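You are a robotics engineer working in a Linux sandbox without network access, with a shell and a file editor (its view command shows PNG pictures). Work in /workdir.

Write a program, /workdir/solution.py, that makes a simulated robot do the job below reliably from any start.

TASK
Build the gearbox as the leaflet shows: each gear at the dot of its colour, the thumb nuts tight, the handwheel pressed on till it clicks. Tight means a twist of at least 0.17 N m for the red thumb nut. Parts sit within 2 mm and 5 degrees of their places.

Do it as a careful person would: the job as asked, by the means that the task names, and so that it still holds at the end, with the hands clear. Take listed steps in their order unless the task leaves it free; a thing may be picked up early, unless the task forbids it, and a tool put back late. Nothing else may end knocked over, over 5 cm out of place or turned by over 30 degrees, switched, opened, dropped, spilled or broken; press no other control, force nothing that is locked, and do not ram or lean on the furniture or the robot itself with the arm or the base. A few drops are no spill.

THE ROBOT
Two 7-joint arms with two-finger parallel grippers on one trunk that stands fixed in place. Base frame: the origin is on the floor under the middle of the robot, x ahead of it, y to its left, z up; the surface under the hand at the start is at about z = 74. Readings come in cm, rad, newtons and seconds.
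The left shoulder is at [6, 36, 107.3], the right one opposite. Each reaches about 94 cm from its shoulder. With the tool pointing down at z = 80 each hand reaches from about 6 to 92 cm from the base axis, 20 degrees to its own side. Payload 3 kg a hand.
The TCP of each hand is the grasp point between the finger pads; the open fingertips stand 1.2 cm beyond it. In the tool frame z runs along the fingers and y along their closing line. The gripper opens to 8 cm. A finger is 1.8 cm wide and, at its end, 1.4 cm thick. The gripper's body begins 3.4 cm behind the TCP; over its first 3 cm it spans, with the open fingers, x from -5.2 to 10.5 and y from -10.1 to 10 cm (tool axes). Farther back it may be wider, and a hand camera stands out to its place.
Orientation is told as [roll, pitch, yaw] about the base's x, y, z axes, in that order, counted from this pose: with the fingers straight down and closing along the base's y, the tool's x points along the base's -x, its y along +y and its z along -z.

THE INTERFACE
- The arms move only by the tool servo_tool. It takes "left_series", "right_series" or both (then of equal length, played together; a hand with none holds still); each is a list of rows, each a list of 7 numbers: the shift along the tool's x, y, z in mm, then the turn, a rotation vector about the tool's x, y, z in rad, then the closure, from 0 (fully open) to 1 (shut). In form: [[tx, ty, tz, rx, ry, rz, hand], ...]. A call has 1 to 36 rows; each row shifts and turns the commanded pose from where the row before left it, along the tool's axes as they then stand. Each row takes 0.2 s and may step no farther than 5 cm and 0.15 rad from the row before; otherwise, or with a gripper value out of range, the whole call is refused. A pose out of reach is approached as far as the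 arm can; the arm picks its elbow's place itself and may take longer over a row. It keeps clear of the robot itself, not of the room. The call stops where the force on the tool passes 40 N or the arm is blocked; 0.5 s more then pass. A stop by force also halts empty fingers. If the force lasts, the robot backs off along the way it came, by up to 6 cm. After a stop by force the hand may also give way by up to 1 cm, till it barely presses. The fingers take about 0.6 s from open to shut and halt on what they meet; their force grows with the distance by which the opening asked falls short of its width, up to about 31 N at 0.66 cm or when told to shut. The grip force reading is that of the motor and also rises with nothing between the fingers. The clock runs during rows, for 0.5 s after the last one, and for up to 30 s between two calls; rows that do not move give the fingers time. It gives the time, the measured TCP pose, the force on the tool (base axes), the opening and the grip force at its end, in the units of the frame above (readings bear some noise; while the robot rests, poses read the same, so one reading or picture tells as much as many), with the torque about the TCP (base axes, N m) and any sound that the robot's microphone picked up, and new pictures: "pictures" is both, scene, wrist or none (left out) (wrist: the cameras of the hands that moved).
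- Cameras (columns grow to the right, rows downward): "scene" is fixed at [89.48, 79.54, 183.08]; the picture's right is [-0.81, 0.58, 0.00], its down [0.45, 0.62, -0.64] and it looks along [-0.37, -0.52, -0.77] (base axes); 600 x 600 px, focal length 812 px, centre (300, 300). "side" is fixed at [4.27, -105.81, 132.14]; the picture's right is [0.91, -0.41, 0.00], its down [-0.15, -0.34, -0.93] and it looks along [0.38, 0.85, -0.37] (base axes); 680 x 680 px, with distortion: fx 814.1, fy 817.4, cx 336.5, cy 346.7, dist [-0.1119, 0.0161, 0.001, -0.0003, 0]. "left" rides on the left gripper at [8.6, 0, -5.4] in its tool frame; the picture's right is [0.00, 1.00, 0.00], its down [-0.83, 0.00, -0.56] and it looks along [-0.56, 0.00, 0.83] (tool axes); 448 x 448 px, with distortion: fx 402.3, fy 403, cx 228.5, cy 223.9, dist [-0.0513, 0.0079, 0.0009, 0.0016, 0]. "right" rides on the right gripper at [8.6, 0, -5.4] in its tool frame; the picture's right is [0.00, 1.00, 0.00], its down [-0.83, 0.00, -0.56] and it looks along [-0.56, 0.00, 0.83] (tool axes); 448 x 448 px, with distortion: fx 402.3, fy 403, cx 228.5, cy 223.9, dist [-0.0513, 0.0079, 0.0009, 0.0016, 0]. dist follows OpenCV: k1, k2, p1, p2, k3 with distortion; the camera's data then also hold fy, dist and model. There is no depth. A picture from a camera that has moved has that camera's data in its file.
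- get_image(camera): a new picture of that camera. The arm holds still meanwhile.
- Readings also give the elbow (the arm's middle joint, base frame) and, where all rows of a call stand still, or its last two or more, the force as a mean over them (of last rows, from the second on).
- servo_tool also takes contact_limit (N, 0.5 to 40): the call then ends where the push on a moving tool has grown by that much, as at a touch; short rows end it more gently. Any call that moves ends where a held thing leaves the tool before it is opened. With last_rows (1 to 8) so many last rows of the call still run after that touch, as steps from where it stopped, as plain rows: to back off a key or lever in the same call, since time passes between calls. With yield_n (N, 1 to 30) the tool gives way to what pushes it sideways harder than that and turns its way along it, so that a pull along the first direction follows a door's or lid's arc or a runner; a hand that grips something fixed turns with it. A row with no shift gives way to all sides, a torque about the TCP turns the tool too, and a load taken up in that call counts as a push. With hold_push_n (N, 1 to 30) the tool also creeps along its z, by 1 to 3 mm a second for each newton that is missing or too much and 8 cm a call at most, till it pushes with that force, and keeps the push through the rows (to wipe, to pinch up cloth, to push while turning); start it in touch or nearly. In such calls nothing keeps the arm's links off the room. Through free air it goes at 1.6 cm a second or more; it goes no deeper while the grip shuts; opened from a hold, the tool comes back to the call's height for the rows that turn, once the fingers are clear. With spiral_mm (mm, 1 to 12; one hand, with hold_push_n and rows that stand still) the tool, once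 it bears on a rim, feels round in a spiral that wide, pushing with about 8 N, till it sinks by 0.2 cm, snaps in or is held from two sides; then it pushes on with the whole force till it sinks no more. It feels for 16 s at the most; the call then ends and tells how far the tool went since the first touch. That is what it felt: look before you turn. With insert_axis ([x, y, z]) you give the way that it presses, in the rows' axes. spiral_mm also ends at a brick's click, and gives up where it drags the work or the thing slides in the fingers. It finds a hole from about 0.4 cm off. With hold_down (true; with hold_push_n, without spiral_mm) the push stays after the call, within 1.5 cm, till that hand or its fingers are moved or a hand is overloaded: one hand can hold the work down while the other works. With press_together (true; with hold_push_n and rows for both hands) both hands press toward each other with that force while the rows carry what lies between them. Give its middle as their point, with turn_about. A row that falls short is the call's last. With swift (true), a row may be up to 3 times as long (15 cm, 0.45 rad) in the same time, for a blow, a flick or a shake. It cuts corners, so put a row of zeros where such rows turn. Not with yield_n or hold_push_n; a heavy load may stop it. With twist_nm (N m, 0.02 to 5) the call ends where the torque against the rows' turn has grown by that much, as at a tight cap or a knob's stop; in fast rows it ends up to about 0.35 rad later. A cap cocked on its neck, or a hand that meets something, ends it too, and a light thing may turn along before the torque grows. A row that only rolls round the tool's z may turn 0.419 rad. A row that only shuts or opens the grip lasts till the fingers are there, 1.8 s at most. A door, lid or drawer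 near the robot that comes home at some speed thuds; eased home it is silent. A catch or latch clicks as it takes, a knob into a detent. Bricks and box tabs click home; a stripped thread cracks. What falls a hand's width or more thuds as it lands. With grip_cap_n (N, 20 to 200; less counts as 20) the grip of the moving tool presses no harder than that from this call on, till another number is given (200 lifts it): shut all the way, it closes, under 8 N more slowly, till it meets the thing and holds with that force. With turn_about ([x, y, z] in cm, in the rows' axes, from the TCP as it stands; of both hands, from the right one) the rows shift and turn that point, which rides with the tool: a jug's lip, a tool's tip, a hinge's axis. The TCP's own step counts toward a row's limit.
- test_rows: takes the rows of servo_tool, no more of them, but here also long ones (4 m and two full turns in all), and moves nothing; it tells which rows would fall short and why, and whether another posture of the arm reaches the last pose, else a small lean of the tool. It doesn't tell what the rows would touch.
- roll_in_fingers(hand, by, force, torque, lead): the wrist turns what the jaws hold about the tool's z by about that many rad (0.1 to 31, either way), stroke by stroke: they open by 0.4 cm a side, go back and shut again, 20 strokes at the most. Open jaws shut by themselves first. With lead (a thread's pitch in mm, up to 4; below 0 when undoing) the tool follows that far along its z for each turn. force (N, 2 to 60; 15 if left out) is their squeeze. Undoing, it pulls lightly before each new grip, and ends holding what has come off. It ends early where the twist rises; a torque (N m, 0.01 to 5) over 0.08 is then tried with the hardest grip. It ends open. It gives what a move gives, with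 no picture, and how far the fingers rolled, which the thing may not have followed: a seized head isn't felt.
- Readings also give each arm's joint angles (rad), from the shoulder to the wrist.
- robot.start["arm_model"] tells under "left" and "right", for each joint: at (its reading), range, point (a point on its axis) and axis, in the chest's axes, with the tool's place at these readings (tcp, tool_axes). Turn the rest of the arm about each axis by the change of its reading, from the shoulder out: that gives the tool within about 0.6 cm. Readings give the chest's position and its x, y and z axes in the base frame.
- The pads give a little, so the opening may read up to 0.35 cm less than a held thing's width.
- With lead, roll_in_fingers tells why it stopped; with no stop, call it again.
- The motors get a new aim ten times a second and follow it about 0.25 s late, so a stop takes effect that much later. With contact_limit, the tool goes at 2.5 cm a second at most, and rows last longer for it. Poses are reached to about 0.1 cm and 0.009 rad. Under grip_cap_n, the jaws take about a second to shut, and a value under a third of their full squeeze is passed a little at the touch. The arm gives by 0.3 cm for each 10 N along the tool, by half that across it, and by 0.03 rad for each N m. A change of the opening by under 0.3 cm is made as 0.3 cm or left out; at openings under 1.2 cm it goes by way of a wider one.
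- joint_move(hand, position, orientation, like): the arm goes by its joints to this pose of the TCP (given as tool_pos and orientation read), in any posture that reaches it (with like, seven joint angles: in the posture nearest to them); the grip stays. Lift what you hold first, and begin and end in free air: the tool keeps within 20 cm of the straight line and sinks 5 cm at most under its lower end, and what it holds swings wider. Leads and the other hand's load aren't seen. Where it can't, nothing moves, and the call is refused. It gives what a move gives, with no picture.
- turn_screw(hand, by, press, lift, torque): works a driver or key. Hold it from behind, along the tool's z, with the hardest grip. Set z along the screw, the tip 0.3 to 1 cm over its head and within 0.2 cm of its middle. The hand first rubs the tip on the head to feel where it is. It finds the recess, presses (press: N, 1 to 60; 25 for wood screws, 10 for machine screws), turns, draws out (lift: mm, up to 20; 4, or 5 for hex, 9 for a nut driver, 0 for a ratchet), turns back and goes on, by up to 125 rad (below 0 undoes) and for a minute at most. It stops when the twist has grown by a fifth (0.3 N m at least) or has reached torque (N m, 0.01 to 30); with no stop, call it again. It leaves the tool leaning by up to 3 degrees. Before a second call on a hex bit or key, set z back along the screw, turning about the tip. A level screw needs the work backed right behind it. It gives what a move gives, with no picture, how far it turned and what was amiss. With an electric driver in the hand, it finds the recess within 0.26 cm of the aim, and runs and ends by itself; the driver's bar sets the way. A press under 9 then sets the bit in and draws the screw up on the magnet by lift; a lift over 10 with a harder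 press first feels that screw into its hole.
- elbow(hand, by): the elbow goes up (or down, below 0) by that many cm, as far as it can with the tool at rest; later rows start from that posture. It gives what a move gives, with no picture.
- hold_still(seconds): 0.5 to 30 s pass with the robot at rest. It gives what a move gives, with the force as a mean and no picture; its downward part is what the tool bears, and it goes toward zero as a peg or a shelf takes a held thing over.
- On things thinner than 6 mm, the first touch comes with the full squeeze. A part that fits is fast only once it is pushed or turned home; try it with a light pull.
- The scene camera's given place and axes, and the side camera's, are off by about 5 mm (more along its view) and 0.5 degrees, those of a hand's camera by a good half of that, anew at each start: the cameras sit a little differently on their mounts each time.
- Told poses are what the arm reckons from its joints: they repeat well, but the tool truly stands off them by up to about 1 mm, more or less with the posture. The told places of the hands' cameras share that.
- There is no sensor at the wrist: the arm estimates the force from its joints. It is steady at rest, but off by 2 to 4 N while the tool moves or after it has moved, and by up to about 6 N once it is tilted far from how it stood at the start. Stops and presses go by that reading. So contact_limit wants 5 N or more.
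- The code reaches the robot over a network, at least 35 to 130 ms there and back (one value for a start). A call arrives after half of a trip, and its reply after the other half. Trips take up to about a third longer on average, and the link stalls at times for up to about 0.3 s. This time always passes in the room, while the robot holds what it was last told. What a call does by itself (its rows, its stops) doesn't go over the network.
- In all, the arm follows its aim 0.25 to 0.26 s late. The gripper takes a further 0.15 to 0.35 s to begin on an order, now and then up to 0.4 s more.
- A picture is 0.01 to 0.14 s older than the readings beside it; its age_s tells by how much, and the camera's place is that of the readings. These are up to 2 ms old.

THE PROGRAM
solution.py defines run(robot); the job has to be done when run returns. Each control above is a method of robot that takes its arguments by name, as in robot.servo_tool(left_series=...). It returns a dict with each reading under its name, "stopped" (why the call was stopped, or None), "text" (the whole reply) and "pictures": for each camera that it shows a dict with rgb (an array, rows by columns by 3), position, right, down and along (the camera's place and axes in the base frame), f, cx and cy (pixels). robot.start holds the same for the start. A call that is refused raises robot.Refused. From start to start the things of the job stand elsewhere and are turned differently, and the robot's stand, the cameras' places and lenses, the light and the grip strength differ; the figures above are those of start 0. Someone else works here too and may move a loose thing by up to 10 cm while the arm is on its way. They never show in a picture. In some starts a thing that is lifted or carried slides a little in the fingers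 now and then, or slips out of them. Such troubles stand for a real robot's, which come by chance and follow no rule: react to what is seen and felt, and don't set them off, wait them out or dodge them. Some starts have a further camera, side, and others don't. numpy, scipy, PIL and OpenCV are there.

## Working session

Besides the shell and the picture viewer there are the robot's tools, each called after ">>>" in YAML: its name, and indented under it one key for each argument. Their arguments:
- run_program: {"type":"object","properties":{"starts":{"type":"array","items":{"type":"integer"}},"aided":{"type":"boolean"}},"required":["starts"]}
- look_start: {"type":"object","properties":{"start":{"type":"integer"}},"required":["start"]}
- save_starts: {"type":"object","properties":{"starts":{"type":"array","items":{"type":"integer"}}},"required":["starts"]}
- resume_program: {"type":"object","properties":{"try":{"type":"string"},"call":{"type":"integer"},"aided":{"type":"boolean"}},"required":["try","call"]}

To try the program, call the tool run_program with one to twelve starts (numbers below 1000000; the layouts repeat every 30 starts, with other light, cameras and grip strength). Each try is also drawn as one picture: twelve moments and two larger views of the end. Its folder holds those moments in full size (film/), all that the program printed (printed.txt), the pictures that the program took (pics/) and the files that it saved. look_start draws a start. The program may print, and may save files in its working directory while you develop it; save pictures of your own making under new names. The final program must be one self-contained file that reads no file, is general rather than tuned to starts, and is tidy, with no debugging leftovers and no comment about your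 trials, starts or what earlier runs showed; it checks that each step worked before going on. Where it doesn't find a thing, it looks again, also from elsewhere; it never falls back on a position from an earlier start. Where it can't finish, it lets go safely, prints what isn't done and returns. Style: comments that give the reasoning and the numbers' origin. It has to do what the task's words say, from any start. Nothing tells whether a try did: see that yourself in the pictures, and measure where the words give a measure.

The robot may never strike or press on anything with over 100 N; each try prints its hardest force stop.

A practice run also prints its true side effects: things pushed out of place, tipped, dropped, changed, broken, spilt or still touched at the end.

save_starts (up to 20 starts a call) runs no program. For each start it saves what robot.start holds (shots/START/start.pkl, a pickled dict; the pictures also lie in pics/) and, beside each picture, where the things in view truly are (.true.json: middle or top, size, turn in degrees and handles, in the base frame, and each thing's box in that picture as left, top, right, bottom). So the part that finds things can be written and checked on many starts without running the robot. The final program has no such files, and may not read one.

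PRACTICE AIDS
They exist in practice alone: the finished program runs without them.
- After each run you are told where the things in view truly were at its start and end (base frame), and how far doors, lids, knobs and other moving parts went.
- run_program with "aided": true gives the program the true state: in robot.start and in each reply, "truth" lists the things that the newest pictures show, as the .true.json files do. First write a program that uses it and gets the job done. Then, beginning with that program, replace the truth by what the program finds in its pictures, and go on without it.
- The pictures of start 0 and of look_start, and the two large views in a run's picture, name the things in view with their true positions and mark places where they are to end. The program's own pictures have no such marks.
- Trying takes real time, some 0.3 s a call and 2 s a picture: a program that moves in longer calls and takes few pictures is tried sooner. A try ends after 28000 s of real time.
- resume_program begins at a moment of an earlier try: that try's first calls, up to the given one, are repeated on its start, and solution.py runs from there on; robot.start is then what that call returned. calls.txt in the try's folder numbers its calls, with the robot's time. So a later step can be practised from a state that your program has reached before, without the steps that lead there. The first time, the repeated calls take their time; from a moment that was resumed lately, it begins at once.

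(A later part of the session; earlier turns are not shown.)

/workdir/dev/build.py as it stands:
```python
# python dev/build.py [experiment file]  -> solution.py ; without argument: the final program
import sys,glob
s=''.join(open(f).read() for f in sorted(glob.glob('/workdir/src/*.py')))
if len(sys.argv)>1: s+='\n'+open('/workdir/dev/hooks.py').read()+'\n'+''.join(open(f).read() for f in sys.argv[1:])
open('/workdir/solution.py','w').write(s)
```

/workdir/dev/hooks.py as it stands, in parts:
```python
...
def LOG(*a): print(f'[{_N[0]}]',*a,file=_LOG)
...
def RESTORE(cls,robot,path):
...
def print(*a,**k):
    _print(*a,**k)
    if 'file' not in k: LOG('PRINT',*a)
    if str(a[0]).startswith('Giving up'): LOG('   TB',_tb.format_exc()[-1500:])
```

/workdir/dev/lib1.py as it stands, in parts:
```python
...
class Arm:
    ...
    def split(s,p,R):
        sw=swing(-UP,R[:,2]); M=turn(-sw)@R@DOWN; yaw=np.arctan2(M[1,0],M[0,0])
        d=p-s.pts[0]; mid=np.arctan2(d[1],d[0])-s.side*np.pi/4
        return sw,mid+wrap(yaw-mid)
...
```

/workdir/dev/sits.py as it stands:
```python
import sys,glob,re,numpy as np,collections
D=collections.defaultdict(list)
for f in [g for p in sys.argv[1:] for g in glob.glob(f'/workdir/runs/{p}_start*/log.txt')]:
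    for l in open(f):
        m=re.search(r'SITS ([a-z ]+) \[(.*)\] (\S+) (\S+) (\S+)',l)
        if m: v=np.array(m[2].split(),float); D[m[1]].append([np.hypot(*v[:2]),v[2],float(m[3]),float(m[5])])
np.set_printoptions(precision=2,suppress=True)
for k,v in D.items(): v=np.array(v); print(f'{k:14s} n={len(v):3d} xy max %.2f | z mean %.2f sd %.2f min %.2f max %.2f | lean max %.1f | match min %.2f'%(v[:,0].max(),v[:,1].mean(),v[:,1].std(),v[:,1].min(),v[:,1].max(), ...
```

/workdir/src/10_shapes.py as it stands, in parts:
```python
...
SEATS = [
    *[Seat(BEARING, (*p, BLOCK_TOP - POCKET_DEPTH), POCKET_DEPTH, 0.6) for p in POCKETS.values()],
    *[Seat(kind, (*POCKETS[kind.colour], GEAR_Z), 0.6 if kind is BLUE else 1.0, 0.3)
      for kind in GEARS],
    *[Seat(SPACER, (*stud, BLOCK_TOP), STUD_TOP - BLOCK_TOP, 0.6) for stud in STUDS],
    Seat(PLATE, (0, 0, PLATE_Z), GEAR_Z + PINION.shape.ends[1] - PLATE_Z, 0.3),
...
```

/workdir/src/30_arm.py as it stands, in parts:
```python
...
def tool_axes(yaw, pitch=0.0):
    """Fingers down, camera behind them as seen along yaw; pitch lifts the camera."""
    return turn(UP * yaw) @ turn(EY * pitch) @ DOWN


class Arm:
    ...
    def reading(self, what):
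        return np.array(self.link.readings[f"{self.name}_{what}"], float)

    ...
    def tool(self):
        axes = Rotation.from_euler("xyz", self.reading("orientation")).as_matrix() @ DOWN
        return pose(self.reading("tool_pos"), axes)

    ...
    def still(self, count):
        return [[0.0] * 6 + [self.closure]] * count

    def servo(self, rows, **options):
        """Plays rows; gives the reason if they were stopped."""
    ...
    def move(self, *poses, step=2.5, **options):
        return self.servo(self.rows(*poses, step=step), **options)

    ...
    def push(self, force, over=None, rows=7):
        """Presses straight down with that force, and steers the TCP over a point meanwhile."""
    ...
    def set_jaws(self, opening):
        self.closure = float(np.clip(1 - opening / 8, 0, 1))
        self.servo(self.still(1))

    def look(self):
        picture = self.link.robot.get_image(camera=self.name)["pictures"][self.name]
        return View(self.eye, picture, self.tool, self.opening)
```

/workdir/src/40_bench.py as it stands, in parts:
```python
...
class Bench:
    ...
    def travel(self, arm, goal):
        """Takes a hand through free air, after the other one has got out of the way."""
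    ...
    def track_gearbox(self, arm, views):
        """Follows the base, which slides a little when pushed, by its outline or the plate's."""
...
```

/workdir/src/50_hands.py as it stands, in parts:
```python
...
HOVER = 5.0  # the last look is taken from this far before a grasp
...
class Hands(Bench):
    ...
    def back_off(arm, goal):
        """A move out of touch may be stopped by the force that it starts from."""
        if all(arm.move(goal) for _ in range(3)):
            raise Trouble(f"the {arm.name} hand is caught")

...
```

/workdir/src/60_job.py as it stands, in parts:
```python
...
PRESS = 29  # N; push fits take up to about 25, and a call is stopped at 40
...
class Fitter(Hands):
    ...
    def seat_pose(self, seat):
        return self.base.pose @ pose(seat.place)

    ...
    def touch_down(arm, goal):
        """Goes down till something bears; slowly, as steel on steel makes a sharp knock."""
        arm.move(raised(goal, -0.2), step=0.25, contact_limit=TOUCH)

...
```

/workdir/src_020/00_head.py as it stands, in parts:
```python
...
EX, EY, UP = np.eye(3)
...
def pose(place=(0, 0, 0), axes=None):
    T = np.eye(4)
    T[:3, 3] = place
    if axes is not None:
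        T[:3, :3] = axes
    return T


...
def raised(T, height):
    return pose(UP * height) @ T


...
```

>>> run_program:
  starts: [0,1,4,7,11,14,17,19,22,21,2,8]

```text
start 0: the program ran to its end; ended at 1851 s after 788 calls; force stops 2, the hardest at 40 N; side effects: none; picture: runs/021_start0/film.png
truly, at the start (base frame, cm): gearbox base middle [62.8, 5.8, 77.3], turned 90.0 degrees; orange pinion middle [46.1, 47.1, 76.9], turned -65.0 degrees; yellow double gear middle [60.8, 43.7, 76.4], turned 93.0 degrees; blue output gear middle [64.6, 28.2, 76.4], turned 32.0 degrees; ball bearing middle [40.4, 35.5, 76.4], turned -86.0 degrees; ball bearing middle [40.8, 30.1, 76.4], turned -86.0 degrees; ball bearing middle [41.2, 24.7, 76.4], turned -86.0 degrees; ball bearing middle [35.0, 35.1, 76.4], turned -86.0 degrees; ball bearing middle [35.4, 29.7, 76.4], turned -86.0 degrees; ball bearing middle [35.8, 24.3, 76.4], turned -86.0 degrees; white spacer middle [46.8, -28.2, 75.6], turned 173.0 degrees; white spacer middle [34.0, -12.9, 75.6], turned 138.0 degrees; white spacer middle [37.9, -17.5, 75.6], turned 160.0 degrees; white spacer middle [57.8, -26.1, 77.0], turned -140.0 degrees; teal top plate middle [44.5, 12.9, 75.3], turned -169.0 degrees; red thumb nut middle [66.9, -8.8, 74.7], turned 89.0 degrees
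truly, at the end (base frame, cm): gearbox base middle [62.8, 5.7, 77.3], turned 90.0 degrees; orange pinion middle [62.9, 1.9, 78.5], turned -110.0 degrees; yellow double gear middle [62.8, 5.7, 77.9], turned 59.0 degrees; blue output gear middle [62.8, 9.6, 77.9], turned 23.0 degrees; ball bearing middle [62.8, 9.6, 79.7], turned -124.0 degrees; ball bearing middle [62.8, 1.8, 75.8], turned -135.0 degrees; ball bearing middle [62.8, 5.7, 75.8], turned -100.0 degrees; ball bearing middle [62.9, 1.9, 79.7], turned -135.0 degrees; ball bearing middle [62.8, 5.7, 79.7], turned 45.0 degrees; ball bearing middle [62.8, 9.6, 75.8], turned -127.0 degrees; white spacer middle [65.5, -2.1, 77.5], turned 110.0 degrees; white spacer middle [60.0, 13.5, 77.5], turned -175.0 degrees; white spacer middle [65.5, 13.5, 77.5], turned -85.0 degrees; white spacer middle [60.1, -2.1, 77.5], turned -113.0 degrees; teal top plate middle [62.8, 5.7, 79.4], turned 90.0 degrees; red thumb nut middle [60.1, -2.1, 80.5], turned -173.0 degrees
The gearbox is built.

start 1: the program ran to its end; ended at 1969 s after 848 calls; force stops 4, the hardest at 61 N; side effects: none; picture: runs/021_start1/film.png
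truly, at the start (base frame, cm): gearbox base middle [48.5, -4.7, 77.3], turned -86.0 degrees; orange pinion middle [62.6, -12.0, 76.9], turned 144.0 degrees; yellow double gear middle [50.5, 21.4, 77.1], turned -93.0 degrees; blue output gear middle [59.9, 20.0, 76.4], turned 112.0 degrees; ball bearing middle [36.3, 25.5, 76.4], turned -86.0 degrees; ball bearing middle [36.7, 20.2, 76.4], turned -86.0 degrees; ball bearing middle [37.1, 14.8, 76.4], turned -86.0 degrees; ball bearing middle [30.9, 25.1, 76.4], turned -86.0 degrees; ball bearing middle [31.3, 19.7, 76.4], turned -86.0 degrees; ball bearing middle [31.8, 14.4, 76.4], turned -86.0 degrees; white spacer middle [36.2, -39.3, 75.6], turned 0.0 degrees; white spacer middle [27.5, -9.9, 75.6], turned 172.0 degrees; white spacer middle [59.2, -30.1, 77.0], turned 30.0 degrees; white spacer middle [58.3, -17.1, 75.6], turned 148.0 degrees; teal top plate middle [35.2, -6.0, 75.7], turned -96.0 degrees; red thumb nut middle [43.4, -20.1, 74.7], turned -40.0 degrees
truly, at the end (base frame, cm): gearbox base middle [48.2, -5.1, 77.3], turned -87.0 degrees; orange pinion middle [48.0, -1.2, 78.5], turned -176.0 degrees; yellow double gear middle [48.2, -5.1, 77.9], turned -114.0 degrees; blue output gear middle [48.5, -8.9, 77.9], turned 135.0 degrees; ball bearing middle [48.3, -5.1, 79.7], turned -115.0 degrees; ball bearing middle [48.5, -8.9, 75.8], turned -82.0 degrees; ball bearing middle [48.0, -1.3, 75.8], turned -123.0 degrees; ball bearing middle [48.5, -8.9, 79.7], turned -113.0 degrees; ball bearing middle [48.0, -1.3, 79.7], turned 138.0 degrees; ball bearing middle [48.2, -5.0, 75.8], turned -112.0 degrees; white spacer middle [45.1, 2.6, 77.5], turned 63.0 degrees; white spacer middle [50.5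, 2.8, 77.5], turned 137.0 degrees; white spacer middle [51.4, -12.7, 77.5], turned 108.0 degrees; white spacer middle [46.0, -13.1, 77.5], turned 177.0 degrees; teal top plate middle [48.3, -5.1, 79.4], turned -86.0 degrees; red thumb nut middle [45.1, 2.6, 80.5], turned 55.0 degrees
Trying again: the blue gear has moved.
Trying again: turning a nut: the grip shut on nothing.
The gearbox is built.

start 4: the program ran to its end; ended at 1633 s after 662 calls; force stops 2, the hardest at 40 N; side effects: none; picture: runs/021_start4/film.png
truly, at the start (base frame, cm): gearbox base middle [52.4, 11.0, 77.3], turned -85.0 degrees; orange pinion middle [65.5, 28.9, 76.9], turned 47.0 degrees; yellow double gear middle [79.4, 34.6, 76.4], turned 163.0 degrees; blue output gear middle [57.7, 33.4, 77.1], turned -90.0 degrees; ball bearing middle [47.4, 37.4, 76.4], turned -100.0 degrees; ball bearing middle [46.5, 32.1, 76.4], turned -100.0 degrees; ball bearing middle [45.5, 26.8, 76.4], turned -100.0 degrees; ball bearing middle [42.1, 38.4, 76.4], turned -100.0 degrees; ball bearing middle [41.2, 33.1, 76.4], turned -100.0 degrees; ball bearing middle [40.2, 27.8, 76.4], turned -100.0 degrees; white spacer middle [57.6, -30.5, 75.6], turned 100.0 degrees; white spacer middle [35.2, -1.9, 75.6], turned -26.0 degrees; white spacer middle [43.1, -28.7, 75.6], turned -112.0 degrees; white spacer middle [68.0, -10.8, 75.6], turned 135.0 degrees; teal top plate middle [35.7, 12.9, 75.4], turned 88.0 degrees; red thumb nut middle [45.3, -6.0, 74.7], turned 63.0 degrees
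truly, at the end (base frame, cm): gearbox base middle [51.5, 11.1, 77.3], turned -85.0 degrees; orange pinion middle [51.2, 14.9, 78.5], turned 21.0 degrees; yellow double gear middle [51.5, 11.0, 77.9], turned 129.0 degrees; blue output gear middle [51.8, 7.2, 77.9], turned -115.0 degrees; ball bearing middle [51.5, 11.0, 75.8], turned -125.0 degrees; ball bearing middle [51.8, 7.2, 75.8], turned -160.0 degrees; ball bearing middle [51.2, 14.9, 75.8], turned -139.0 degrees; ball bearing middle [51.8, 7.2, 79.7], turned -150.0 degrees; ball bearing middle [51.5, 11.0, 79.7], turned -121.0 degrees; ball bearing middle [51.2, 14.9, 79.8], turned -110.0 degrees; white spacer middle [49.4, 3.0, 77.5], turned 127.0 degrees; white spacer middle [54.8, 3.4, 77.5], turned 17.0 degrees; white spacer middle [48.2, 18.6, 77.5], turned -33.0 degrees; white spacer middle [53.6, 19.0, 77.5], turned 26.0 degrees; teal top plate middle [51.5, 11.1, 79.4], turned 95.0 degrees; red thumb nut middle [54.8, 3.5, 80.5], turned 143.0 degrees
The gearbox is built.

start 7: the program ran to its end; ended at 1726 s after 691 calls; force stops 0; side effects: none; picture: runs/021_start7/film.png
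truly, at the start (base frame, cm): gearbox base middle [60.4, -2.4, 77.3], turned -92.0 degrees; orange pinion middle [43.5, 38.2, 76.9], turned 131.0 degrees; yellow double gear middle [59.6, 25.4, 77.1], turned -86.0 degrees; blue output gear middle [60.2, 16.7, 77.1], turned -86.0 degrees; ball bearing middle [49.7, 30.1, 76.4], turned -89.0 degrees; ball bearing middle [49.8, 24.7, 76.4], turned -89.0 degrees; ball bearing middle [49.9, 19.3, 76.4], turned -89.0 degrees; ball bearing middle [44.3, 30.0, 76.4], turned -89.0 degrees; ball bearing middle [44.4, 24.6, 76.4], turned -89.0 degrees; ball bearing middle [44.5, 19.2, 76.4], turned -89.0 degrees; white spacer middle [64.1, -36.6, 77.0], turned -105.0 degrees; white spacer middle [68.9, -1.4, 75.6], turned -87.0 degrees; white spacer middle [49.4, -31.8, 75.6], turned -40.0 degrees; white spacer middle [64.3, -42.1, 75.6], turned 164.0 degrees; teal top plate middle [46.4, 4.3, 75.7], turned -106.0 degrees; red thumb nut middle [57.8, -18.9, 76.1], turned -92.0 degrees
truly, at the end (base frame, cm): gearbox base middle [60.4, -3.0, 77.3], turned -92.0 degrees; orange pinion middle [60.6, 0.9, 78.5], turned 82.0 degrees; yellow double gear middle [60.4, -3.0, 77.9], turned -102.0 degrees; blue output gear middle [60.3, -6.8, 77.9], turned -88.0 degrees; ball bearing middle [60.6, 0.9, 79.8], turned 160.0 degrees; ball bearing middle [60.3, -6.8, 75.8], turned -146.0 degrees; ball bearing middle [60.4, -3.0, 75.9], turned -124.0 degrees; ball bearing middle [60.4, -3.0, 79.7], turned -122.0 degrees; ball bearing middle [60.3, -6.8, 79.7], turned -113.0 degrees; ball bearing middle [60.5, 0.9, 75.8], turned -135.0 degrees; white spacer middle [62.9, -10.8, 77.5], turned -30.0 degrees; white spacer middle [57.9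, 4.9, 77.5], turned 19.0 degrees; white spacer middle [63.4, 4.7, 77.5], turned -16.0 degrees; white spacer middle [57.4, -10.7, 77.5], turned -166.0 degrees; teal top plate middle [60.4, -3.0, 79.4], turned -92.0 degrees; red thumb nut middle [57.5, -10.7, 80.5], turned -78.0 degrees
The gearbox is built.

start 11: the program ran to its end; ended at 1672 s after 706 calls; force stops 4, the hardest at 61 N; side effects: none; picture: runs/021_start11/film.png
truly, at the start (base frame, cm): gearbox base middle [48.5, -3.5, 77.3], turned -99.0 degrees; orange pinion middle [67.4, 20.9, 76.9], turned -34.0 degrees; yellow double gear middle [62.9, 30.3, 76.4], turned 89.0 degrees; blue output gear middle [62.8, 5.8, 76.4], turned -114.0 degrees; ball bearing middle [35.8, 25.2, 76.4], turned -68.0 degrees; ball bearing middle [37.8, 20.2, 76.4], turned -68.0 degrees; ball bearing middle [39.8, 15.1, 76.4], turned -68.0 degrees; ball bearing middle [30.8, 23.2, 76.4], turned -68.0 degrees; ball bearing middle [32.8, 18.2, 76.4], turned -68.0 degrees; ball bearing middle [34.8, 13.1, 76.4], turned -68.0 degrees; white spacer middle [62.3, -27.5, 75.6], turned -176.0 degrees; white spacer middle [38.9, -14.0, 75.6], turned -33.0 degrees; white spacer middle [57.6, -39.8, 75.6], turned -128.0 degrees; white spacer middle [28.6, -25.4, 75.6], turned 178.0 degrees; teal top plate middle [32.7, -9.7, 75.7], turned -91.0 degrees; red thumb nut middle [44.6, -22.6, 75.0], turned -75.0 degrees
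truly, at the end (base frame, cm): gearbox base middle [48.3, -4.1, 77.3], turned -101.0 degrees; orange pinion middle [49.1, -0.3, 78.5], turned -57.0 degrees; yellow double gear middle [48.3, -4.0, 77.9], turned 43.0 degrees; blue output gear middle [47.6, -7.8, 77.9], turned -141.0 degrees; ball bearing middle [49.1, -0.3, 79.8], turned -80.0 degrees; ball bearing middle [47.6, -7.9, 75.8], turned -144.0 degrees; ball bearing middle [49.1, -0.3, 75.8], turned -120.0 degrees; ball bearing middle [47.6, -7.8, 79.7], turned -102.0 degrees; ball bearing middle [48.3, -4.0, 79.7], turned -72.0 degrees; ball bearing middle [48.3, -4.0, 75.8], turned -95.0 degrees; white spacer middle [44.1, -11.2, 77.5], turned 176.0 degrees; white spacer middle [52.5, 3.0, 77.5], turned -46.0 degrees; white spacer middle [49.5, -12.2, 77.5], turned -68.0 degrees; white spacer middle [47.2, 4.1, 77.5], turned -152.0 degrees; teal top plate middle [48.4, -4.1, 79.4], turned -101.0 degrees; red thumb nut middle [47.2, 4.1, 80.5], turned -144.0 degrees
The gearbox is built.

start 14: the program ran to its end; ended at 1815 s after 776 calls; force stops 3, the hardest at 40 N; side effects: none; picture: runs/021_start14/film.png
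truly, at the start (base frame, cm): gearbox base middle [57.6, 16.0, 77.3], turned -92.0 degrees; orange pinion middle [37.8, 45.3, 76.9], turned -165.0 degrees; yellow double gear middle [71.6, 42.6, 76.4], turned 178.0 degrees; blue output gear middle [70.4, 32.1, 76.3], turned -34.0 degrees; ball bearing middle [51.5, 48.0, 76.4], turned -105.0 degrees; ball bearing middle [50.2, 42.8, 76.4], turned -105.0 degrees; ball bearing middle [48.8, 37.5, 76.4], turned -105.0 degrees; ball bearing middle [46.3, 49.3, 76.4], turned -105.0 degrees; ball bearing middle [45.0, 44.1, 76.4], turned -105.0 degrees; ball bearing middle [43.6, 38.9, 76.4], turned -105.0 degrees; white spacer middle [47.4, 1.1, 75.6], turned 146.0 degrees; white spacer middle [46.9, -20.3, 75.6], turned -23.0 degrees; white spacer middle [59.7, -29.2, 75.6], turned -8.0 degrees; white spacer middle [42.3, -3.0, 75.6], turned 124.0 degrees; teal top plate middle [42.8, 17.4, 75.7], turned -94.0 degrees; red thumb nut middle [55.7, -0.1, 74.7], turned -71.0 degrees
truly, at the end (base frame, cm): gearbox base middle [56.9, 16.2, 77.3], turned -92.0 degrees; orange pinion middle [57.1, 20.0, 78.5], turned 153.0 degrees; yellow double gear middle [56.9, 16.2, 77.9], turned 153.0 degrees; blue output gear middle [56.8, 12.3, 77.9], turned -79.0 degrees; ball bearing middle [56.9, 16.1, 75.8], turned -163.0 degrees; ball bearing middle [56.8, 12.3, 79.7], turned -146.0 degrees; ball bearing middle [57.0, 20.0, 75.8], turned -158.0 degrees; ball bearing middle [57.0, 20.0, 79.8], turned -158.0 degrees; ball bearing middle [56.9, 16.1, 79.7], turned -157.0 degrees; ball bearing middle [56.8, 12.3, 75.8], turned -170.0 degrees; white spacer middle [53.9, 8.5, 77.5], turned 133.0 degrees; white spacer middle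 [59.8, 23.9, 77.5], turned 115.0 degrees; white spacer middle [54.4, 24.1, 77.5], turned 68.0 degrees; white spacer middle [59.3, 8.3, 77.5], turned 154.0 degrees; teal top plate middle [56.9, 16.2, 79.4], turned -92.0 degrees; red thumb nut middle [54.4, 24.1, 80.5], turned 70.0 degrees
Trying again: the jaws shut to 0.0 cm, which is not the bearing.
The gearbox is built.

start 17: the program ran to its end; ended at 1587 s after 669 calls; force stops 4, the hardest at 52 N; side effects: none; picture: runs/021_start17/film.png
truly, at the start (base frame, cm): gearbox base middle [48.8, 3.6, 77.3], turned 82.0 degrees; orange pinion middle [31.3, 18.7, 76.9], turned -123.0 degrees; yellow double gear middle [67.3, 33.8, 76.4], turned -36.0 degrees; blue output gear middle [49.4, 24.7, 77.1], turned -89.0 degrees; ball bearing middle [40.8, 39.3, 76.4], turned -88.0 degrees; ball bearing middle [40.9, 33.9, 76.4], turned -88.0 degrees; ball bearing middle [41.1, 28.5, 76.4], turned -88.0 degrees; ball bearing middle [35.4, 39.1, 76.4], turned -88.0 degrees; ball bearing middle [35.5, 33.7, 76.4], turned -88.0 degrees; ball bearing middle [35.7, 28.3, 76.4], turned -88.0 degrees; white spacer middle [61.4, -14.8, 75.6], turned 84.0 degrees; white spacer middle [61.2, -22.5, 75.6], turned 159.0 degrees; white spacer middle [42.6, -30.2, 75.6], turned 104.0 degrees; white spacer middle [62.7, -9.4, 75.6], turned -24.0 degrees; teal top plate middle [33.6, -0.6, 75.7], turned -94.0 degrees; red thumb nut middle [52.3, -12.1, 75.1], turned -14.0 degrees
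truly, at the end (base frame, cm): gearbox base middle [47.9, 4.0, 77.3], turned 86.0 degrees; orange pinion middle [47.6, 0.1, 78.5], turned -146.0 degrees; yellow double gear middle [47.9, 3.9, 77.9], turned -70.0 degrees; blue output gear middle [48.2, 7.8, 77.9], turned -105.0 degrees; ball bearing middle [48.2, 7.8, 79.7], turned -135.0 degrees; ball bearing middle [47.9, 3.9, 75.8], turned -127.0 degrees; ball bearing middle [48.2, 7.8, 75.8], turned -142.0 degrees; ball bearing middle [47.6, 0.1, 79.8], turned -137.0 degrees; ball bearing middle [47.7, 0.1, 75.8], turned 29.0 degrees; ball bearing middle [47.9, 3.9, 79.7], turned -92.0 degrees; white spacer middle [51.2, 11.5, 77.5], turned 114.0 degrees; white spacer middle [45.8, 12.0, 77.5], turned -152.0 degrees; white spacer middle [50.1, -4.0, 77.5], turned -178.0 degrees; white spacer middle [44.7, -3.7, 77.5], turned -4.0 degrees; teal top plate middle [47.9, 3.9, 79.4], turned -94.0 degrees; red thumb nut middle [51.2, 11.5, 80.5], turned -133.0 degrees
The gearbox is built.

start 19: the program ran to its end; ended at 1729 s after 712 calls; force stops 3, the hardest at 64 N; side effects: none; picture: runs/021_start19/film.png
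truly, at the start (base frame, cm): gearbox base middle [53.2, 11.3, 77.3], turned -91.0 degrees; orange pinion middle [63.3, 13.3, 76.9], turned -8.0 degrees; yellow double gear middle [69.8, 39.4, 76.4], turned -36.0 degrees; blue output gear middle [60.9, 30.5, 76.3], turned -99.0 degrees; ball bearing middle [45.7, 42.9, 76.4], turned -93.0 degrees; ball bearing middle [45.4, 37.5, 76.4], turned -93.0 degrees; ball bearing middle [45.1, 32.1, 76.4], turned -93.0 degrees; ball bearing middle [40.4, 43.2, 76.4], turned -93.0 degrees; ball bearing middle [40.0, 37.9, 76.4], turned -93.0 degrees; ball bearing middle [39.7, 32.5, 76.4], turned -93.0 degrees; white spacer middle [40.5, -14.9, 75.6], turned 108.0 degrees; white spacer middle [68.2, 13.2, 75.6], turned -177.0 degrees; white spacer middle [67.0, -7.5, 75.6], turned 49.0 degrees; white spacer middle [51.6, -5.7, 75.6], turned -140.0 degrees; teal top plate middle [40.3, 4.7, 75.5], turned -98.0 degrees; red thumb nut middle [43.3, -10.6, 74.7], turned 41.0 degrees
truly, at the end (base frame, cm): gearbox base middle [52.8, 11.3, 77.3], turned -89.0 degrees; orange pinion middle [52.7, 15.2, 78.5], turned 2.0 degrees; yellow double gear middle [52.8, 11.3, 77.9], turned -158.0 degrees; blue output gear middle [52.9, 7.4, 77.9], turned -154.0 degrees; ball bearing middle [52.8, 11.3, 75.8], turned -140.0 degrees; ball bearing middle [52.8, 11.3, 79.7], turned -119.0 degrees; ball bearing middle [52.9, 7.4, 79.7], turned -126.0 degrees; ball bearing middle [52.9, 7.4, 75.8], turned -151.0 degrees; ball bearing middle [52.7, 15.2, 75.8], turned -169.0 degrees; ball bearing middle [52.7, 15.1, 79.8], turned -109.0 degrees; white spacer middle [55.6, 3.5, 77.5], turned 136.0 degrees; white spacer middle [55.3,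 19.1, 77.5], turned -83.0 degrees; white spacer middle [49.9, 19.0, 77.5], turned -8.0 degrees; white spacer middle [50.2, 3.4, 77.5], turned 173.0 degrees; teal top plate middle [52.8, 11.3, 79.4], turned -89.0 degrees; red thumb nut middle [55.6, 3.5, 80.5], turned 80.0 degrees
Trying again: the yellow gear has moved.
The gearbox is built.

start 22: the program ran to its end; ended at 1954 s after 866 calls; force stops 3, the hardest at 50 N; side effects: none; picture: runs/021_start22/film.png
truly, at the start (base frame, cm): gearbox base middle [56.9, 12.4, 77.3], turned -90.0 degrees; orange pinion middle [41.4, 46.2, 76.9], turned 92.0 degrees; yellow double gear middle [71.8, 37.1, 76.0], turned 44.0 degrees; blue output gear middle [74.2, 22.5, 76.4], turned 23.0 degrees; ball bearing middle [50.5, 40.7, 76.4], turned -91.0 degrees; ball bearing middle [50.4, 35.3, 76.4], turned -91.0 degrees; ball bearing middle [50.3, 29.9, 76.4], turned -91.0 degrees; ball bearing middle [45.1, 40.9, 76.4], turned -91.0 degrees; ball bearing middle [45.0, 35.5, 76.4], turned -91.0 degrees; ball bearing middle [44.9, 30.1, 76.4], turned -91.0 degrees; white spacer middle [78.1, -14.8, 77.0], turned -1.0 degrees; white spacer middle [67.5, 12.2, 75.6], turned -86.0 degrees; white spacer middle [70.3, -32.4, 75.6], turned -92.0 degrees; white spacer middle [57.8, -35.4, 75.6], turned 110.0 degrees; teal top plate middle [40.1, 13.6, 75.4], turned 92.0 degrees; red thumb nut middle [50.7, -7.3, 74.7], turned 1.0 degrees
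truly, at the end (base frame, cm): gearbox base middle [56.3, 12.5, 77.3], turned -89.0 degrees; orange pinion middle [56.3, 16.4, 78.5], turned 64.0 degrees; yellow double gear middle [56.4, 12.5, 77.9], turned 7.0 degrees; blue output gear middle [56.4, 8.7, 77.9], turned 6.0 degrees; ball bearing middle [56.3, 16.4, 79.7], turned -107.0 degrees; ball bearing middle [56.3, 16.4, 75.8], turned -163.0 degrees; ball bearing middle [56.4, 12.5, 75.8], turned -102.0 degrees; ball bearing middle [56.4, 8.7, 75.8], turned -110.0 degrees; ball bearing middle [56.4, 12.5, 79.7], turned -104.0 degrees; ball bearing middle [56.4, 8.7, 79.7], turned -104.0 degrees; white spacer middle [53.5, 20.2, 77.5], turned 83.0 degrees; white spacer middle [58.8, 20.4, 77.5], turned 143.0 degrees; white spacer middle [53.8, 4.7, 77.5], turned -89.0 degrees; white spacer middle [59.3, 4.8, 77.5], turned -178.0 degrees; teal top plate middle [56.4, 12.5, 79.4], turned 91.0 degrees; red thumb nut middle [53.4, 20.3, 80.5], turned 60.0 degrees
Trying again: lifting the bearing: stopped in row 11 (left hand): the held thing left the tool; the commanded pose is now the measured one.
Trying again: lifting the thumb nut: stopped in row 9 (left hand): the held thing left the tool; the commanded pose is now the measured one.
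Trying again: lifting the handwheel: stopped in row 8 (left hand): the held thing left the tool; the commanded pose is now the measured one.
The gearbox is built.

start 21: the program ran to its end; ended at 2017 s after 924 calls; force stops 1, the hardest at 49 N; side effects: none; picture: runs/021_start21/film.png
truly, at the start (base frame, cm): gearbox base middle [54.2, 0.9, 77.3], turned -179.0 degrees; orange pinion middle [38.8, 49.9, 76.9], turned 73.0 degrees; yellow double gear middle [59.4, 41.7, 76.4], turned -147.0 degrees; blue output gear middle [62.4, 18.0, 76.4], turned 158.0 degrees; ball bearing middle [36.9, 41.2, 76.4], turned -82.0 degrees; ball bearing middle [37.6, 35.8, 76.4], turned -82.0 degrees; ball bearing middle [38.3, 30.5, 76.4], turned -82.0 degrees; ball bearing middle [31.6, 40.5, 76.4], turned -82.0 degrees; ball bearing middle [32.3, 35.1, 76.4], turned -82.0 degrees; ball bearing middle [33.0, 29.8, 76.4], turned -82.0 degrees; white spacer middle [33.8, -7.3, 75.6], turned -3.0 degrees; white spacer middle [41.4, 9.4, 75.6], turned 119.0 degrees; white spacer middle [44.0, -11.8, 75.6], turned -155.0 degrees; white spacer middle [40.9, -8.8, 75.6], turned 179.0 degrees; teal top plate middle [30.8, 16.1, 75.7], turned -84.0 degrees; red thumb nut middle [54.0, -13.3, 76.1], turned -69.0 degrees
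truly, at the end (base frame, cm): gearbox base middle [53.9, 0.5, 77.3], turned -178.0 degrees; orange pinion middle [57.8, 0.6, 78.5], turned 21.0 degrees; yellow double gear middle [53.9, 0.5, 77.9], turned -159.0 degrees; blue output gear middle [50.0, 0.4, 77.9], turned 132.0 degrees; ball bearing middle [57.7, 0.6, 75.8], turned 82.0 degrees; ball bearing middle [53.9, 0.5, 75.8], turned -93.0 degrees; ball bearing middle [50.0, 0.4, 75.8], turned -42.0 degrees; ball bearing middle [53.9, 0.5, 79.7], turned -138.0 degrees; ball bearing middle [57.8, 0.6, 79.8], turned -93.0 degrees; ball bearing middle [50.0, 0.4, 79.7], turned -123.0 degrees; white spacer middle [46.1, -2.4, 77.5], turned -49.0 degrees; white spacer middle [61.8, -1.9, 77.5], turned 137.0 degrees; white spacer middle [61.6, 3.5, 77.5], turned -37.0 degrees; white spacer middle [46.0, 3.0, 77.5], turned -161.0 degrees; teal top plate middle [53.9, 0.5, 79.4], turned -178.0 degrees; red thumb nut middle [46.2, -2.4, 80.5], turned 32.0 degrees
Trying again: the left hand was stopped on its way: stopped (left hand): the held thing left the tool; the commanded pose is now the measured one.
Trying again: the left hand was stopped on its way: stopped (left hand): the held thing left the tool; the commanded pose is now the measured one.
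Trying again: the right hand was stopped on its way: stopped (right hand): the held thing left the tool; the commanded pose is now the measured one.
The gearbox is built.

start 2: the program ran to its end; ended at 2021 s after 827 calls; force stops 1, the hardest at 43 N; side effects: none; picture: runs/021_start2/film.png
truly, at the start (base frame, cm): gearbox base middle [48.5, -7.3, 77.3], turned 32.0 degrees; orange pinion middle [36.4, 25.5, 76.9], turned -131.0 degrees; yellow double gear middle [55.9, 24.9, 76.4], turned 1.0 degrees; blue output gear middle [57.4, 12.3, 76.4], turned 154.0 degrees; ball bearing middle [35.7, 18.0, 76.4], turned -99.0 degrees; ball bearing middle [34.9, 12.6, 76.4], turned -99.0 degrees; ball bearing middle [34.0, 7.3, 76.4], turned -99.0 degrees; ball bearing middle [30.4, 18.8, 76.4], turned -99.0 degrees; ball bearing middle [29.5, 13.5, 76.4], turned -99.0 degrees; ball bearing middle [28.7, 8.2, 76.4], turned -99.0 degrees; white spacer middle [51.9, -43.9, 75.6], turned 129.0 degrees; white spacer middle [56.5, -37.4, 75.6], turned -19.0 degrees; white spacer middle [39.6, -48.9, 75.6], turned 75.0 degrees; white spacer middle [41.3, -26.6, 77.0], turned -109.0 degrees; teal top plate middle [27.4, -6.7, 75.7], turned -93.0 degrees; red thumb nut middle [38.4, -18.6, 74.7], turned 177.0 degrees
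truly, at the end (base frame, cm): gearbox base middle [48.3, -7.8, 77.3], turned 33.0 degrees; orange pinion middle [45.1, -9.9, 78.5], turned -155.0 degrees; yellow double gear middle [48.3, -7.8, 77.9], turned -45.0 degrees; blue output gear middle [51.6, -5.7, 77.9], turned 152.0 degrees; ball bearing middle [45.1, -9.9, 75.8], turned 170.0 degrees; ball bearing middle [51.6, -5.7, 75.8], turned 165.0 degrees; ball bearing middle [48.3, -7.8, 75.8], turned -114.0 degrees; ball bearing middle [45.1, -9.9, 79.8], turned -132.0 degrees; ball bearing middle [48.3, -7.8, 79.7], turned -130.0 degrees; ball bearing middle [51.6, -5.7, 79.7], turned -130.0 degrees; white spacer middle [56.3, -5.8, 77.5], turned 128.0 degrees; white spacer middle [53.4, -1.4, 77.5], turned 44.0 degrees; white spacer middle [43.2, -14.3, 77.5], turned 134.0 degrees; white spacer middle [40.3, -9.8, 77.5], turned -148.0 degrees; teal top plate middle [48.3, -7.8, 79.4], turned -147.0 degrees; red thumb nut middle [53.4, -1.3, 80.5], turned 81.0 degrees
Trying again: the right hand was stopped on its way: it can't rise.
The gearbox is built.

start 8: the program ran to its end; ended at 1626 s after 642 calls; force stops 2, the hardest at 43 N; side effects: none; picture: runs/021_start8/film.png
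truly, at the start (base frame, cm): gearbox base middle [49.6, 0.5, 77.3], turned 87.0 degrees; orange pinion middle [55.6, 42.2, 76.9], turned -97.0 degrees; yellow double gear middle [51.4, 27.7, 77.1], turned -89.0 degrees; blue output gear middle [56.4, 17.6, 76.4], turned 124.0 degrees; ball bearing middle [40.6, 29.3, 76.4], turned -74.0 degrees; ball bearing middle [42.0, 24.1, 76.4], turned -74.0 degrees; ball bearing middle [43.5, 18.9, 76.4], turned -74.0 degrees; ball bearing middle [35.4, 27.8, 76.4], turned -74.0 degrees; ball bearing middle [36.9, 22.6, 76.4], turned -74.0 degrees; ball bearing middle [38.3, 17.5, 76.4], turned -74.0 degrees; white spacer middle [27.2, -6.1, 75.6], turned -126.0 degrees; white spacer middle [57.6, -13.7, 75.6], turned -156.0 degrees; white spacer middle [59.0, -8.4, 75.6], turned 100.0 degrees; white spacer middle [32.1, -31.4, 75.6], turned 90.0 degrees; teal top plate middle [37.5, -6.7, 75.7], turned -86.0 degrees; red thumb nut middle [49.0, -16.3, 74.7], turned -175.0 degrees
truly, at the end (base frame, cm): gearbox base middle [49.0, 0.6, 77.3], turned 89.0 degrees; orange pinion middle [49.0, -3.3, 78.5], turned -149.0 degrees; yellow double gear middle [49.0, 0.5, 77.9], turned -120.0 degrees; blue output gear middle [49.1, 4.4, 77.9], turned 73.0 degrees; ball bearing middle [49.1, 4.4, 79.7], turned -108.0 degrees; ball bearing middle [49.1, 4.4, 75.8], turned -134.0 degrees; ball bearing middle [49.0, 0.5, 75.8], turned -84.0 degrees; ball bearing middle [49.0, -3.3, 79.8], turned -115.0 degrees; ball bearing middle [49.0, 0.5, 79.7], turned -87.0 degrees; ball bearing middle [49.0, -3.3, 75.8], turned -138.0 degrees; white spacer middle [46.5, 8.4, 77.5], turned -115.0 degrees; white spacer middle [46.2, -7.2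, 77.5], turned -98.0 degrees; white spacer middle [51.9, 8.3, 77.5], turned -38.0 degrees; white spacer middle [51.6, -7.3, 77.5], turned 148.0 degrees; teal top plate middle [49.0, 0.5, 79.4], turned -91.0 degrees; red thumb nut middle [46.5, 8.4, 80.5], turned 42.0 degrees
The gearbox is built.
```

```bash
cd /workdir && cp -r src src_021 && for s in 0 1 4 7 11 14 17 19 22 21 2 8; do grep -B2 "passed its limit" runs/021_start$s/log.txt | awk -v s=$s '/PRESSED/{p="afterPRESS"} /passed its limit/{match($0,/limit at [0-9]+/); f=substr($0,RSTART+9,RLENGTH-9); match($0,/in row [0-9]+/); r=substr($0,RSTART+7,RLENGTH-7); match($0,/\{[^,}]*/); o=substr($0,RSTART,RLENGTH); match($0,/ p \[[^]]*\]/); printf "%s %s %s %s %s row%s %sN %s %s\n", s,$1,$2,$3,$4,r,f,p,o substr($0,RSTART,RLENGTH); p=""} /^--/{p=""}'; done
```

```text
0 [151] servo l 3 row2 40N afterPRESS  p [62.71, 5.88, 77.35]
0 [184] servo l 3 row1 40N afterPRESS  p [62.81, 1.83, 77.49]
1 [106] servo r 3 row2 45N afterPRESS  p [48.82, -8.52, 77.44]
1 [140] servo r 3 row1 61N afterPRESS  p [48.42, -4.61, 77.47]
1 [177] servo l 3 row2 52N afterPRESS  p [48.26, -0.83, 77.44]
1 [619] servo r 6 row4 40N  {'contact_limit': 8 p [45.16, 2.94, 81.98]
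4 [104] servo l 3 row1 40N afterPRESS  p [52.77, 7.07, 77.43]
4 [135] servo l 3 row2 40N afterPRESS  p [52.37, 10.96, 77.45]
11 [120] servo l 3 row2 56N afterPRESS  p [47.98, -7.32, 77.44]
11 [152] servo r 3 row2 61N afterPRESS  p [48.6, -3.36, 77.46]
11 [221] servo l 3 row2 40N afterPRESS  p [49.23, 0.39, 77.41]
11 [652] servo r 6 row4 40N  {'contact_limit': 8 p [52.44, 3.15, 82.14]
14 [118] servo l 3 row2 40N afterPRESS  p [57.62, 12.1, 77.44]
14 [150] servo l 3 row2 40N afterPRESS  p [57.66, 15.98, 77.44]
14 [194] servo l 1 row1 40N   p [40.12, 1.79, 75.33]
17 [116] servo l 4 row4 52N  {'contact_limit': 8 p [49.29, 7.26, 77.21]
17 [158] servo l 3 row1 40N afterPRESS  p [48.8, 3.56, 77.49]
17 [189] servo l 3 row2 46N afterPRESS  p [48.38, -0.31, 77.42]
17 [453] servo l 9 row6 47N  {'hold_push_n': 29 p [48.81, 3.64, 81.32]
19 [121] servo l 3 row2 64N afterPRESS  p [53.11, 7.4, 77.43]
19 [152] servo l 3 row2 45N afterPRESS  p [53.29, 11.2, 77.44]
19 [183] servo l 3 row1 40N afterPRESS  p [53.37, 15.08, 77.43]
22 [188] servo r 3 row2 50N afterPRESS  p [57.01, 8.57, 77.4]
22 [224] servo l 3 row2 40N afterPRESS  p [56.98, 12.46, 77.47]
22 [279] servo l 3 row2 40N afterPRESS  p [57.0, 16.2, 77.42]
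21 [237] servo l 3 row1 49N afterPRESS  p [57.99, 1.0, 77.43]
2 [209] servo r 3 row2 43N afterPRESS  p [48.63, -7.13, 77.45]
8 [92] servo l 4 row4 40N  {'contact_limit': 8 p [49.81, 4.24, 77.21]
8 [100] servo l 3 row2 43N afterPRESS  p [49.84, 4.34, 77.43]
```

```bash
cd /workdir && cat > dev/rolls <<'E'
#!/bin/bash
for f in /workdir/runs/$1_start*/log.txt; do echo -n "$(basename $(dirname $f) | cut -d_ -f2): "; grep "roll_" $f | sed -E "s/.*fingers rolled: ([0-9]+\.[0-9]{1,2})[0-9]* \| strokes: ([0-9]+)(.*)/\1\3/; s/ \| stopped: the twist at the wrist rose to the torque asked for/T/; s/ \| stopped: /!/; s/^14.99/-/; s/^1.5[67]$/./" | tr '\n' ' '; echo; done
E
chmod +x dev/rolls; dev/rolls 021; grep -h "SINK thumb" runs/021_start*/log.txt | sed -E 's/.*(True|False) \[.* ([-0-9.]+) *\]/\1\2/; s/True//' | tr '\n' ' '; python dev/sits.py 021
```

```text
start0: - - 8.04T 0.29T - - 10.48T 0.19T . . . . . . . . . . . . . . . . . . . . . . . . 1.08T 0.19T - - 8.22T 0.01T 
start1: - - 7.92T 0.03T 4.36!the grip shut on nothing - - 8.16T 0.03T - - 10.97T 0.29T - - 7.92T 0.03T 
start11: - - 9.35T 0.03T - - 7.83T 0.03T - - 7.92T 0.19T - - 7.94T 0.27T 
start14: - - 7.87T 0.24T - - 9.52T 0.01T - - 7.4T 0.01T - - 7.73T 0.03T 
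start17: - - 7.4T 0.0T - - 7.83T 0.19T - - 7.4T 0.01T - - 7.83T 0.03T 
start19: - - 7.90T 0.01T - - 7.4T 0.01T - - 7.92T 0.14T - - 7.57T 0.17T 
start2: - - 7.83T 0.29T - - 7.83T 0.03T - - 8.09T 0.03T - - 7.66T 0.03T 
start21: - - 7.83T 0.19T - - 6.98T 0.01T - - 7.64T 0.03T - - 7.74T 0.34T 
start22: - - 7.92T 0.01T - - 7.22T 0.0T - - 7.92T 0.34T - - 7.64T 0.0T 
start4: - - 7.90T 0.50T - - 7.90T 0.01T - - 7.73T 0.01T - - 7.94T 0.34T 
start7: - - 7.92T 0.33T - - 7.99T 0.34T - - 8.09T 0.01T - - 7.92T 0.29T 
start8: - - 7.76T 0.01T - - 8.09T 0.01T - - 8.09T 0.22T - - 11.24T 0.01T 
0.53 0.64 0.54 0.56 0.54 0.6 0.52 0.54 0.62 0.65 0.57 0.6 0.58 0.56 0.61 0.62 0.63 0.52 0.56 0.48 0.56 0.55 0.55 0.54 0.5 0.65 0.65 0.62 0.63 0.58 0.62 0.57 0.6 0.61 0.53 0.59 0.51 0.64 0.57 0.52 0.58 0.53 0.48 0.52 0.52 0.49 0.56 0.53 0.59 bearing        n= 72 xy max 0.10 | z mean -0.07 sd 0.04 min -0.22 max 0.03 | lean max 4.3 | match min 0.64
blue gear      n= 12 xy max 0.08 | z mean -0.07 sd 0.03 min -0.14 max -0.02 | lean max 0.6 | match min 0.72
yellow gear    n= 12 xy max 0.09 | z mean -0.05 sd 0.03 min -0.08 max 0.02 | lean max 2.4 | match min 0.83
orange pinion  n= 12 xy max 0.08 | z mean -0.07 sd 0.05 min -0.17 max 0.05 | lean max 0.9 | match min 0.73
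spacer         n= 48 xy max 0.13 | z mean -0.04 sd 0.06 min -0.23 max 0.06 | lean max 1.0 | match min 0.50
top plate      n= 12 xy max 0.12 | z mean -0.05 sd 0.04 min -0.10 max 0.00 | lean max 0.3 | match min 0.75
thumb nut      n= 48 xy max 0.17 | z mean -0.07 sd 0.05 min -0.22 max 0.01 | lean max 2.4 | match min 0.78
handwheel      n= 12 xy max 0.07 | z mean 0.00 sd 0.03 min -0.06 max 0.07 | lean max 1.0 | match min 0.86
```

```bash
cd /workdir && dev/calls 021_start19 116 123 150; dev/calls 021_start14 186 198 150; dev/lg 021_start14 "INSPECT|PICKED|STOCK" | sed -n '7,12p'; grep "SAVED [012]$" runs/021_start19/log.txt; sed -n '120,128p' runs/021_start19/calls.txt | cut -c1-100
```

```text
[116] servo l 1 t 186.1 p [53.03, 7.4, 78.24] [0.003, -0.002, -1.332] F [-1.0, -1.0, 0.9] w 1.24 0.0 
[117] servo l 1 t 186.9 p [53.11, 7.48, 78.27] [-0.002, 0.005, -1.332] F [-1.5, -0.5, -0.3] w 1.24 0.1 
[118] servo l 1 t 187.8 p [53.06, 7.38, 78.26] [-0.009, -0.002, -1.332] F [-0.3, -0.8, 0.2] w 1.24 0.0 
[119] servo l 5 {'cl': 8} t 189.5 p [53.09, 7.39, 77.67] [0.003, 0.0, -1.323] F [-0.4, 0.2, 1.6] w 1.24 0.0 STOP5 touch
[120] servo l 9 {'hp': 29, } t 192.0 p [53.11, 7.39, 77.43] [0.005, -0.007, -1.323] F [-4.9, 2.9, 30.7] w 1.24 0.6 
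[120] PRESSED bearing [ 0.023 -0.024 -0.015] False
[121] servo l 3 t 193.0 p [53.11, 7.4, 77.43] [0.003, -0.005, -1.323] F [-3.1, 1.1, 3.6] w 1.25 0.8 STOP2 the force on the tool passed its limit at 64
[122] servo l 3 t 194.3 p [53.14, 7.41, 84.37] [0.002, -0.002, -1.332] F [0.4, -0.1, 0.4] w 1.24 0.1 
[123] servo l 1 t 195.5 p [53.16, 7.39, 84.39] [0.002, -0.002, -1.332] F [0.3, -0.1, 0.8] w 4.24 0.0 
[186] servo l 1 t 317.5 p [46.44, 49.33, 77.49] [0.007, 0.108, -0.089] F [-1.2, 0.9, -0.8] w 2.05 38.4 
[187] servo l 11 {'cl': 9} t 320.2 p [46.43, 49.3, 82.47] [0.007, 0.108, -0.089] F [-2.2, 1.6, -1.1] w 2.05 38.4 
[188] look left pick<g
[188] REGARD [0.04 0.01 0.89] by [-0. 0.01 -0.05] [-0.1 0. 0.8] like 0.95
[188] PICKED left bearing pitch 6 [0. 0. 0.97] 2.05
[189] servo l 3 t 321.8 p [46.4, 49.3, 88.93] [0.007, 0.11, -0.089] F [-2.4, 0.6, -1.4] w 2.05 38.0 
[190] joint l 0 t 324.4 p [40.09, 1.9, 88.97] [0.002, 0.106, -0.819] F [-1.8, 1.2, -0.4] w 2.05 37.7 
[191] servo l 5 t 326.2 p [40.03, 1.91, 77.9] [-0.002, 0.112, -0.819] F [-2.4, 1.4, 0.2] w 2.05 38.0 
[192] look left set_down<g
[192] REGARD [0.04 0. 0.87] by [ 0. -0. -0.02] [-0. 0. 0.3] like 0.92
[193] servo l 11 {'cl': 8} t 329.0 p [40.08, 1.8, 75.39] [0.004, 0.104, -0.81] F [-3.2, 1.6, 4.0] w 2.05 38.8 
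[194] servo l 1 t 330.1 p [40.12, 1.79, 75.33] [0.002, 0.106, -0.81] F [-3.4, 0.2, 0.7] w 3.25 0.1 STOP1 the force on the tool passed its limit at 40 
[195] servo l 3 t 331.2 p [40.56, 1.4, 81.29] [0.002, 0.104, -0.81] F [-2.3, 0.4, -1.2] w 3.25 0.0 
[195] SETDOWN left [40.56 1.4 81.29] lean 0
[196] joint l 0 t 342.7 p [46.63, 39.62, 86.12] [-0.002, -0.114, -0.889] F [-1.6, 0.6, -0.2] w 3.25 0.1 
[197] look left view<inspect
[198] joint l 0 t 346.0 p [46.23, 35.97, 86.14] [-0.005, -0.107, 0.441] F [-1.9, 0.7, -0.3] w 3.25 0.0 
[159] INSPECT left bearing [44.97 44.09 76.4 ] lean 0
[167] PICKED left bearing pitch 6 [ 0.   -0.    0.97] 2.01
[180] INSPECT left bearing [46.31 49.34 76.41] lean 0
[188] PICKED left bearing pitch 6 [0.   0.   0.97] 2.05
[199] INSPECT left bearing [48.84 37.5  76.39] lean 0
[207] PICKED left bearing pitch 6 [ 0.   -0.    0.97] 2.08
[126] SAVED 0
[157] SAVED 1
[188] SAVED 2
120 192.0 s servo_tool
121 193.0 s servo_tool
122 194.3 s servo_tool
123 195.5 s servo_tool
124 195.7 s get_image
125 198.1 s joint_move
126 198.2 s get_image
127 201.8 s joint_move
128 202.0 s get_image
```

```bash
cd /workdir && cat > dev/x8.py <<'E'
def run(robot):
    b=RESTORE(Fitter,robot,'/workdir/runs/021_start19/state_0.pkl'); arm=b.arms[0]
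    top=b.seat_pose(SEATS[0])[:3,3]+UP*0.7
    res={}
    def A(): return arm.move(pose(arm.give(PRESS)+UP)@arm.tool,step=0.35)
    def B():
        s=arm.move(raised(arm.tool,1.0),step=0.35); return s
    def E():
        s=arm.servo(arm.still(4)); LOG('AFTERSTILL',arm.reading('wrist_force'),arm.tool[:3,3]); return s or arm.move(raised(arm.tool,2.4))
    def G(): return arm.move(raised(arm.tool,4.8),step=4.9)
    variants=dict(A=(A,1.2,True),B=(B,1.2,True),E=(E,1.2,True),G=(G,1.2,True),Anocomp=(B,1.2,False),Gnocomp=(G,1.2,False),Ashut=(A,0,True),Gshut=(G,0,True))
    give=Arm.give
    for rep in range(7):
        for name,(f,gap,comp) in variants.items():
            Arm.give=give if comp else (lambda s,F:np.zeros(3))
            goal=pose(top+UP*1.2,tool_axes(-1.3+0.25*rep))
            arm.set_jaws(gap); b.travel(arm,raised(goal,HOVER)); arm.move(raised(goal,0.6)); b.touch_down(arm,goal)
            arm.push(PRESS,rows=9); p=arm.tool[:3,3]-goal[:3,3]; s0=b.link.readings['stopped']
            s=f(); m=s and s.split('limit at ')[-1][:2]
            res.setdefault(name,[]).append(m or '-'); LOG('RES',name,p,s0,m,arm.tool[:3,3]-goal[:3,3])
            b.back_off(arm,raised(goal,HOVER))
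            if name in('G','Gshut'):
                arm.set_jaws(4); b.track_gearbox(arm,[b.look(arm)]); top=b.seat_pose(SEATS[0])[:3,3]+UP*0.7
    for k,v in res.items(): print(k,*v)
E
python dev/build.py dev/x8.py
```

```text
(no output)
```

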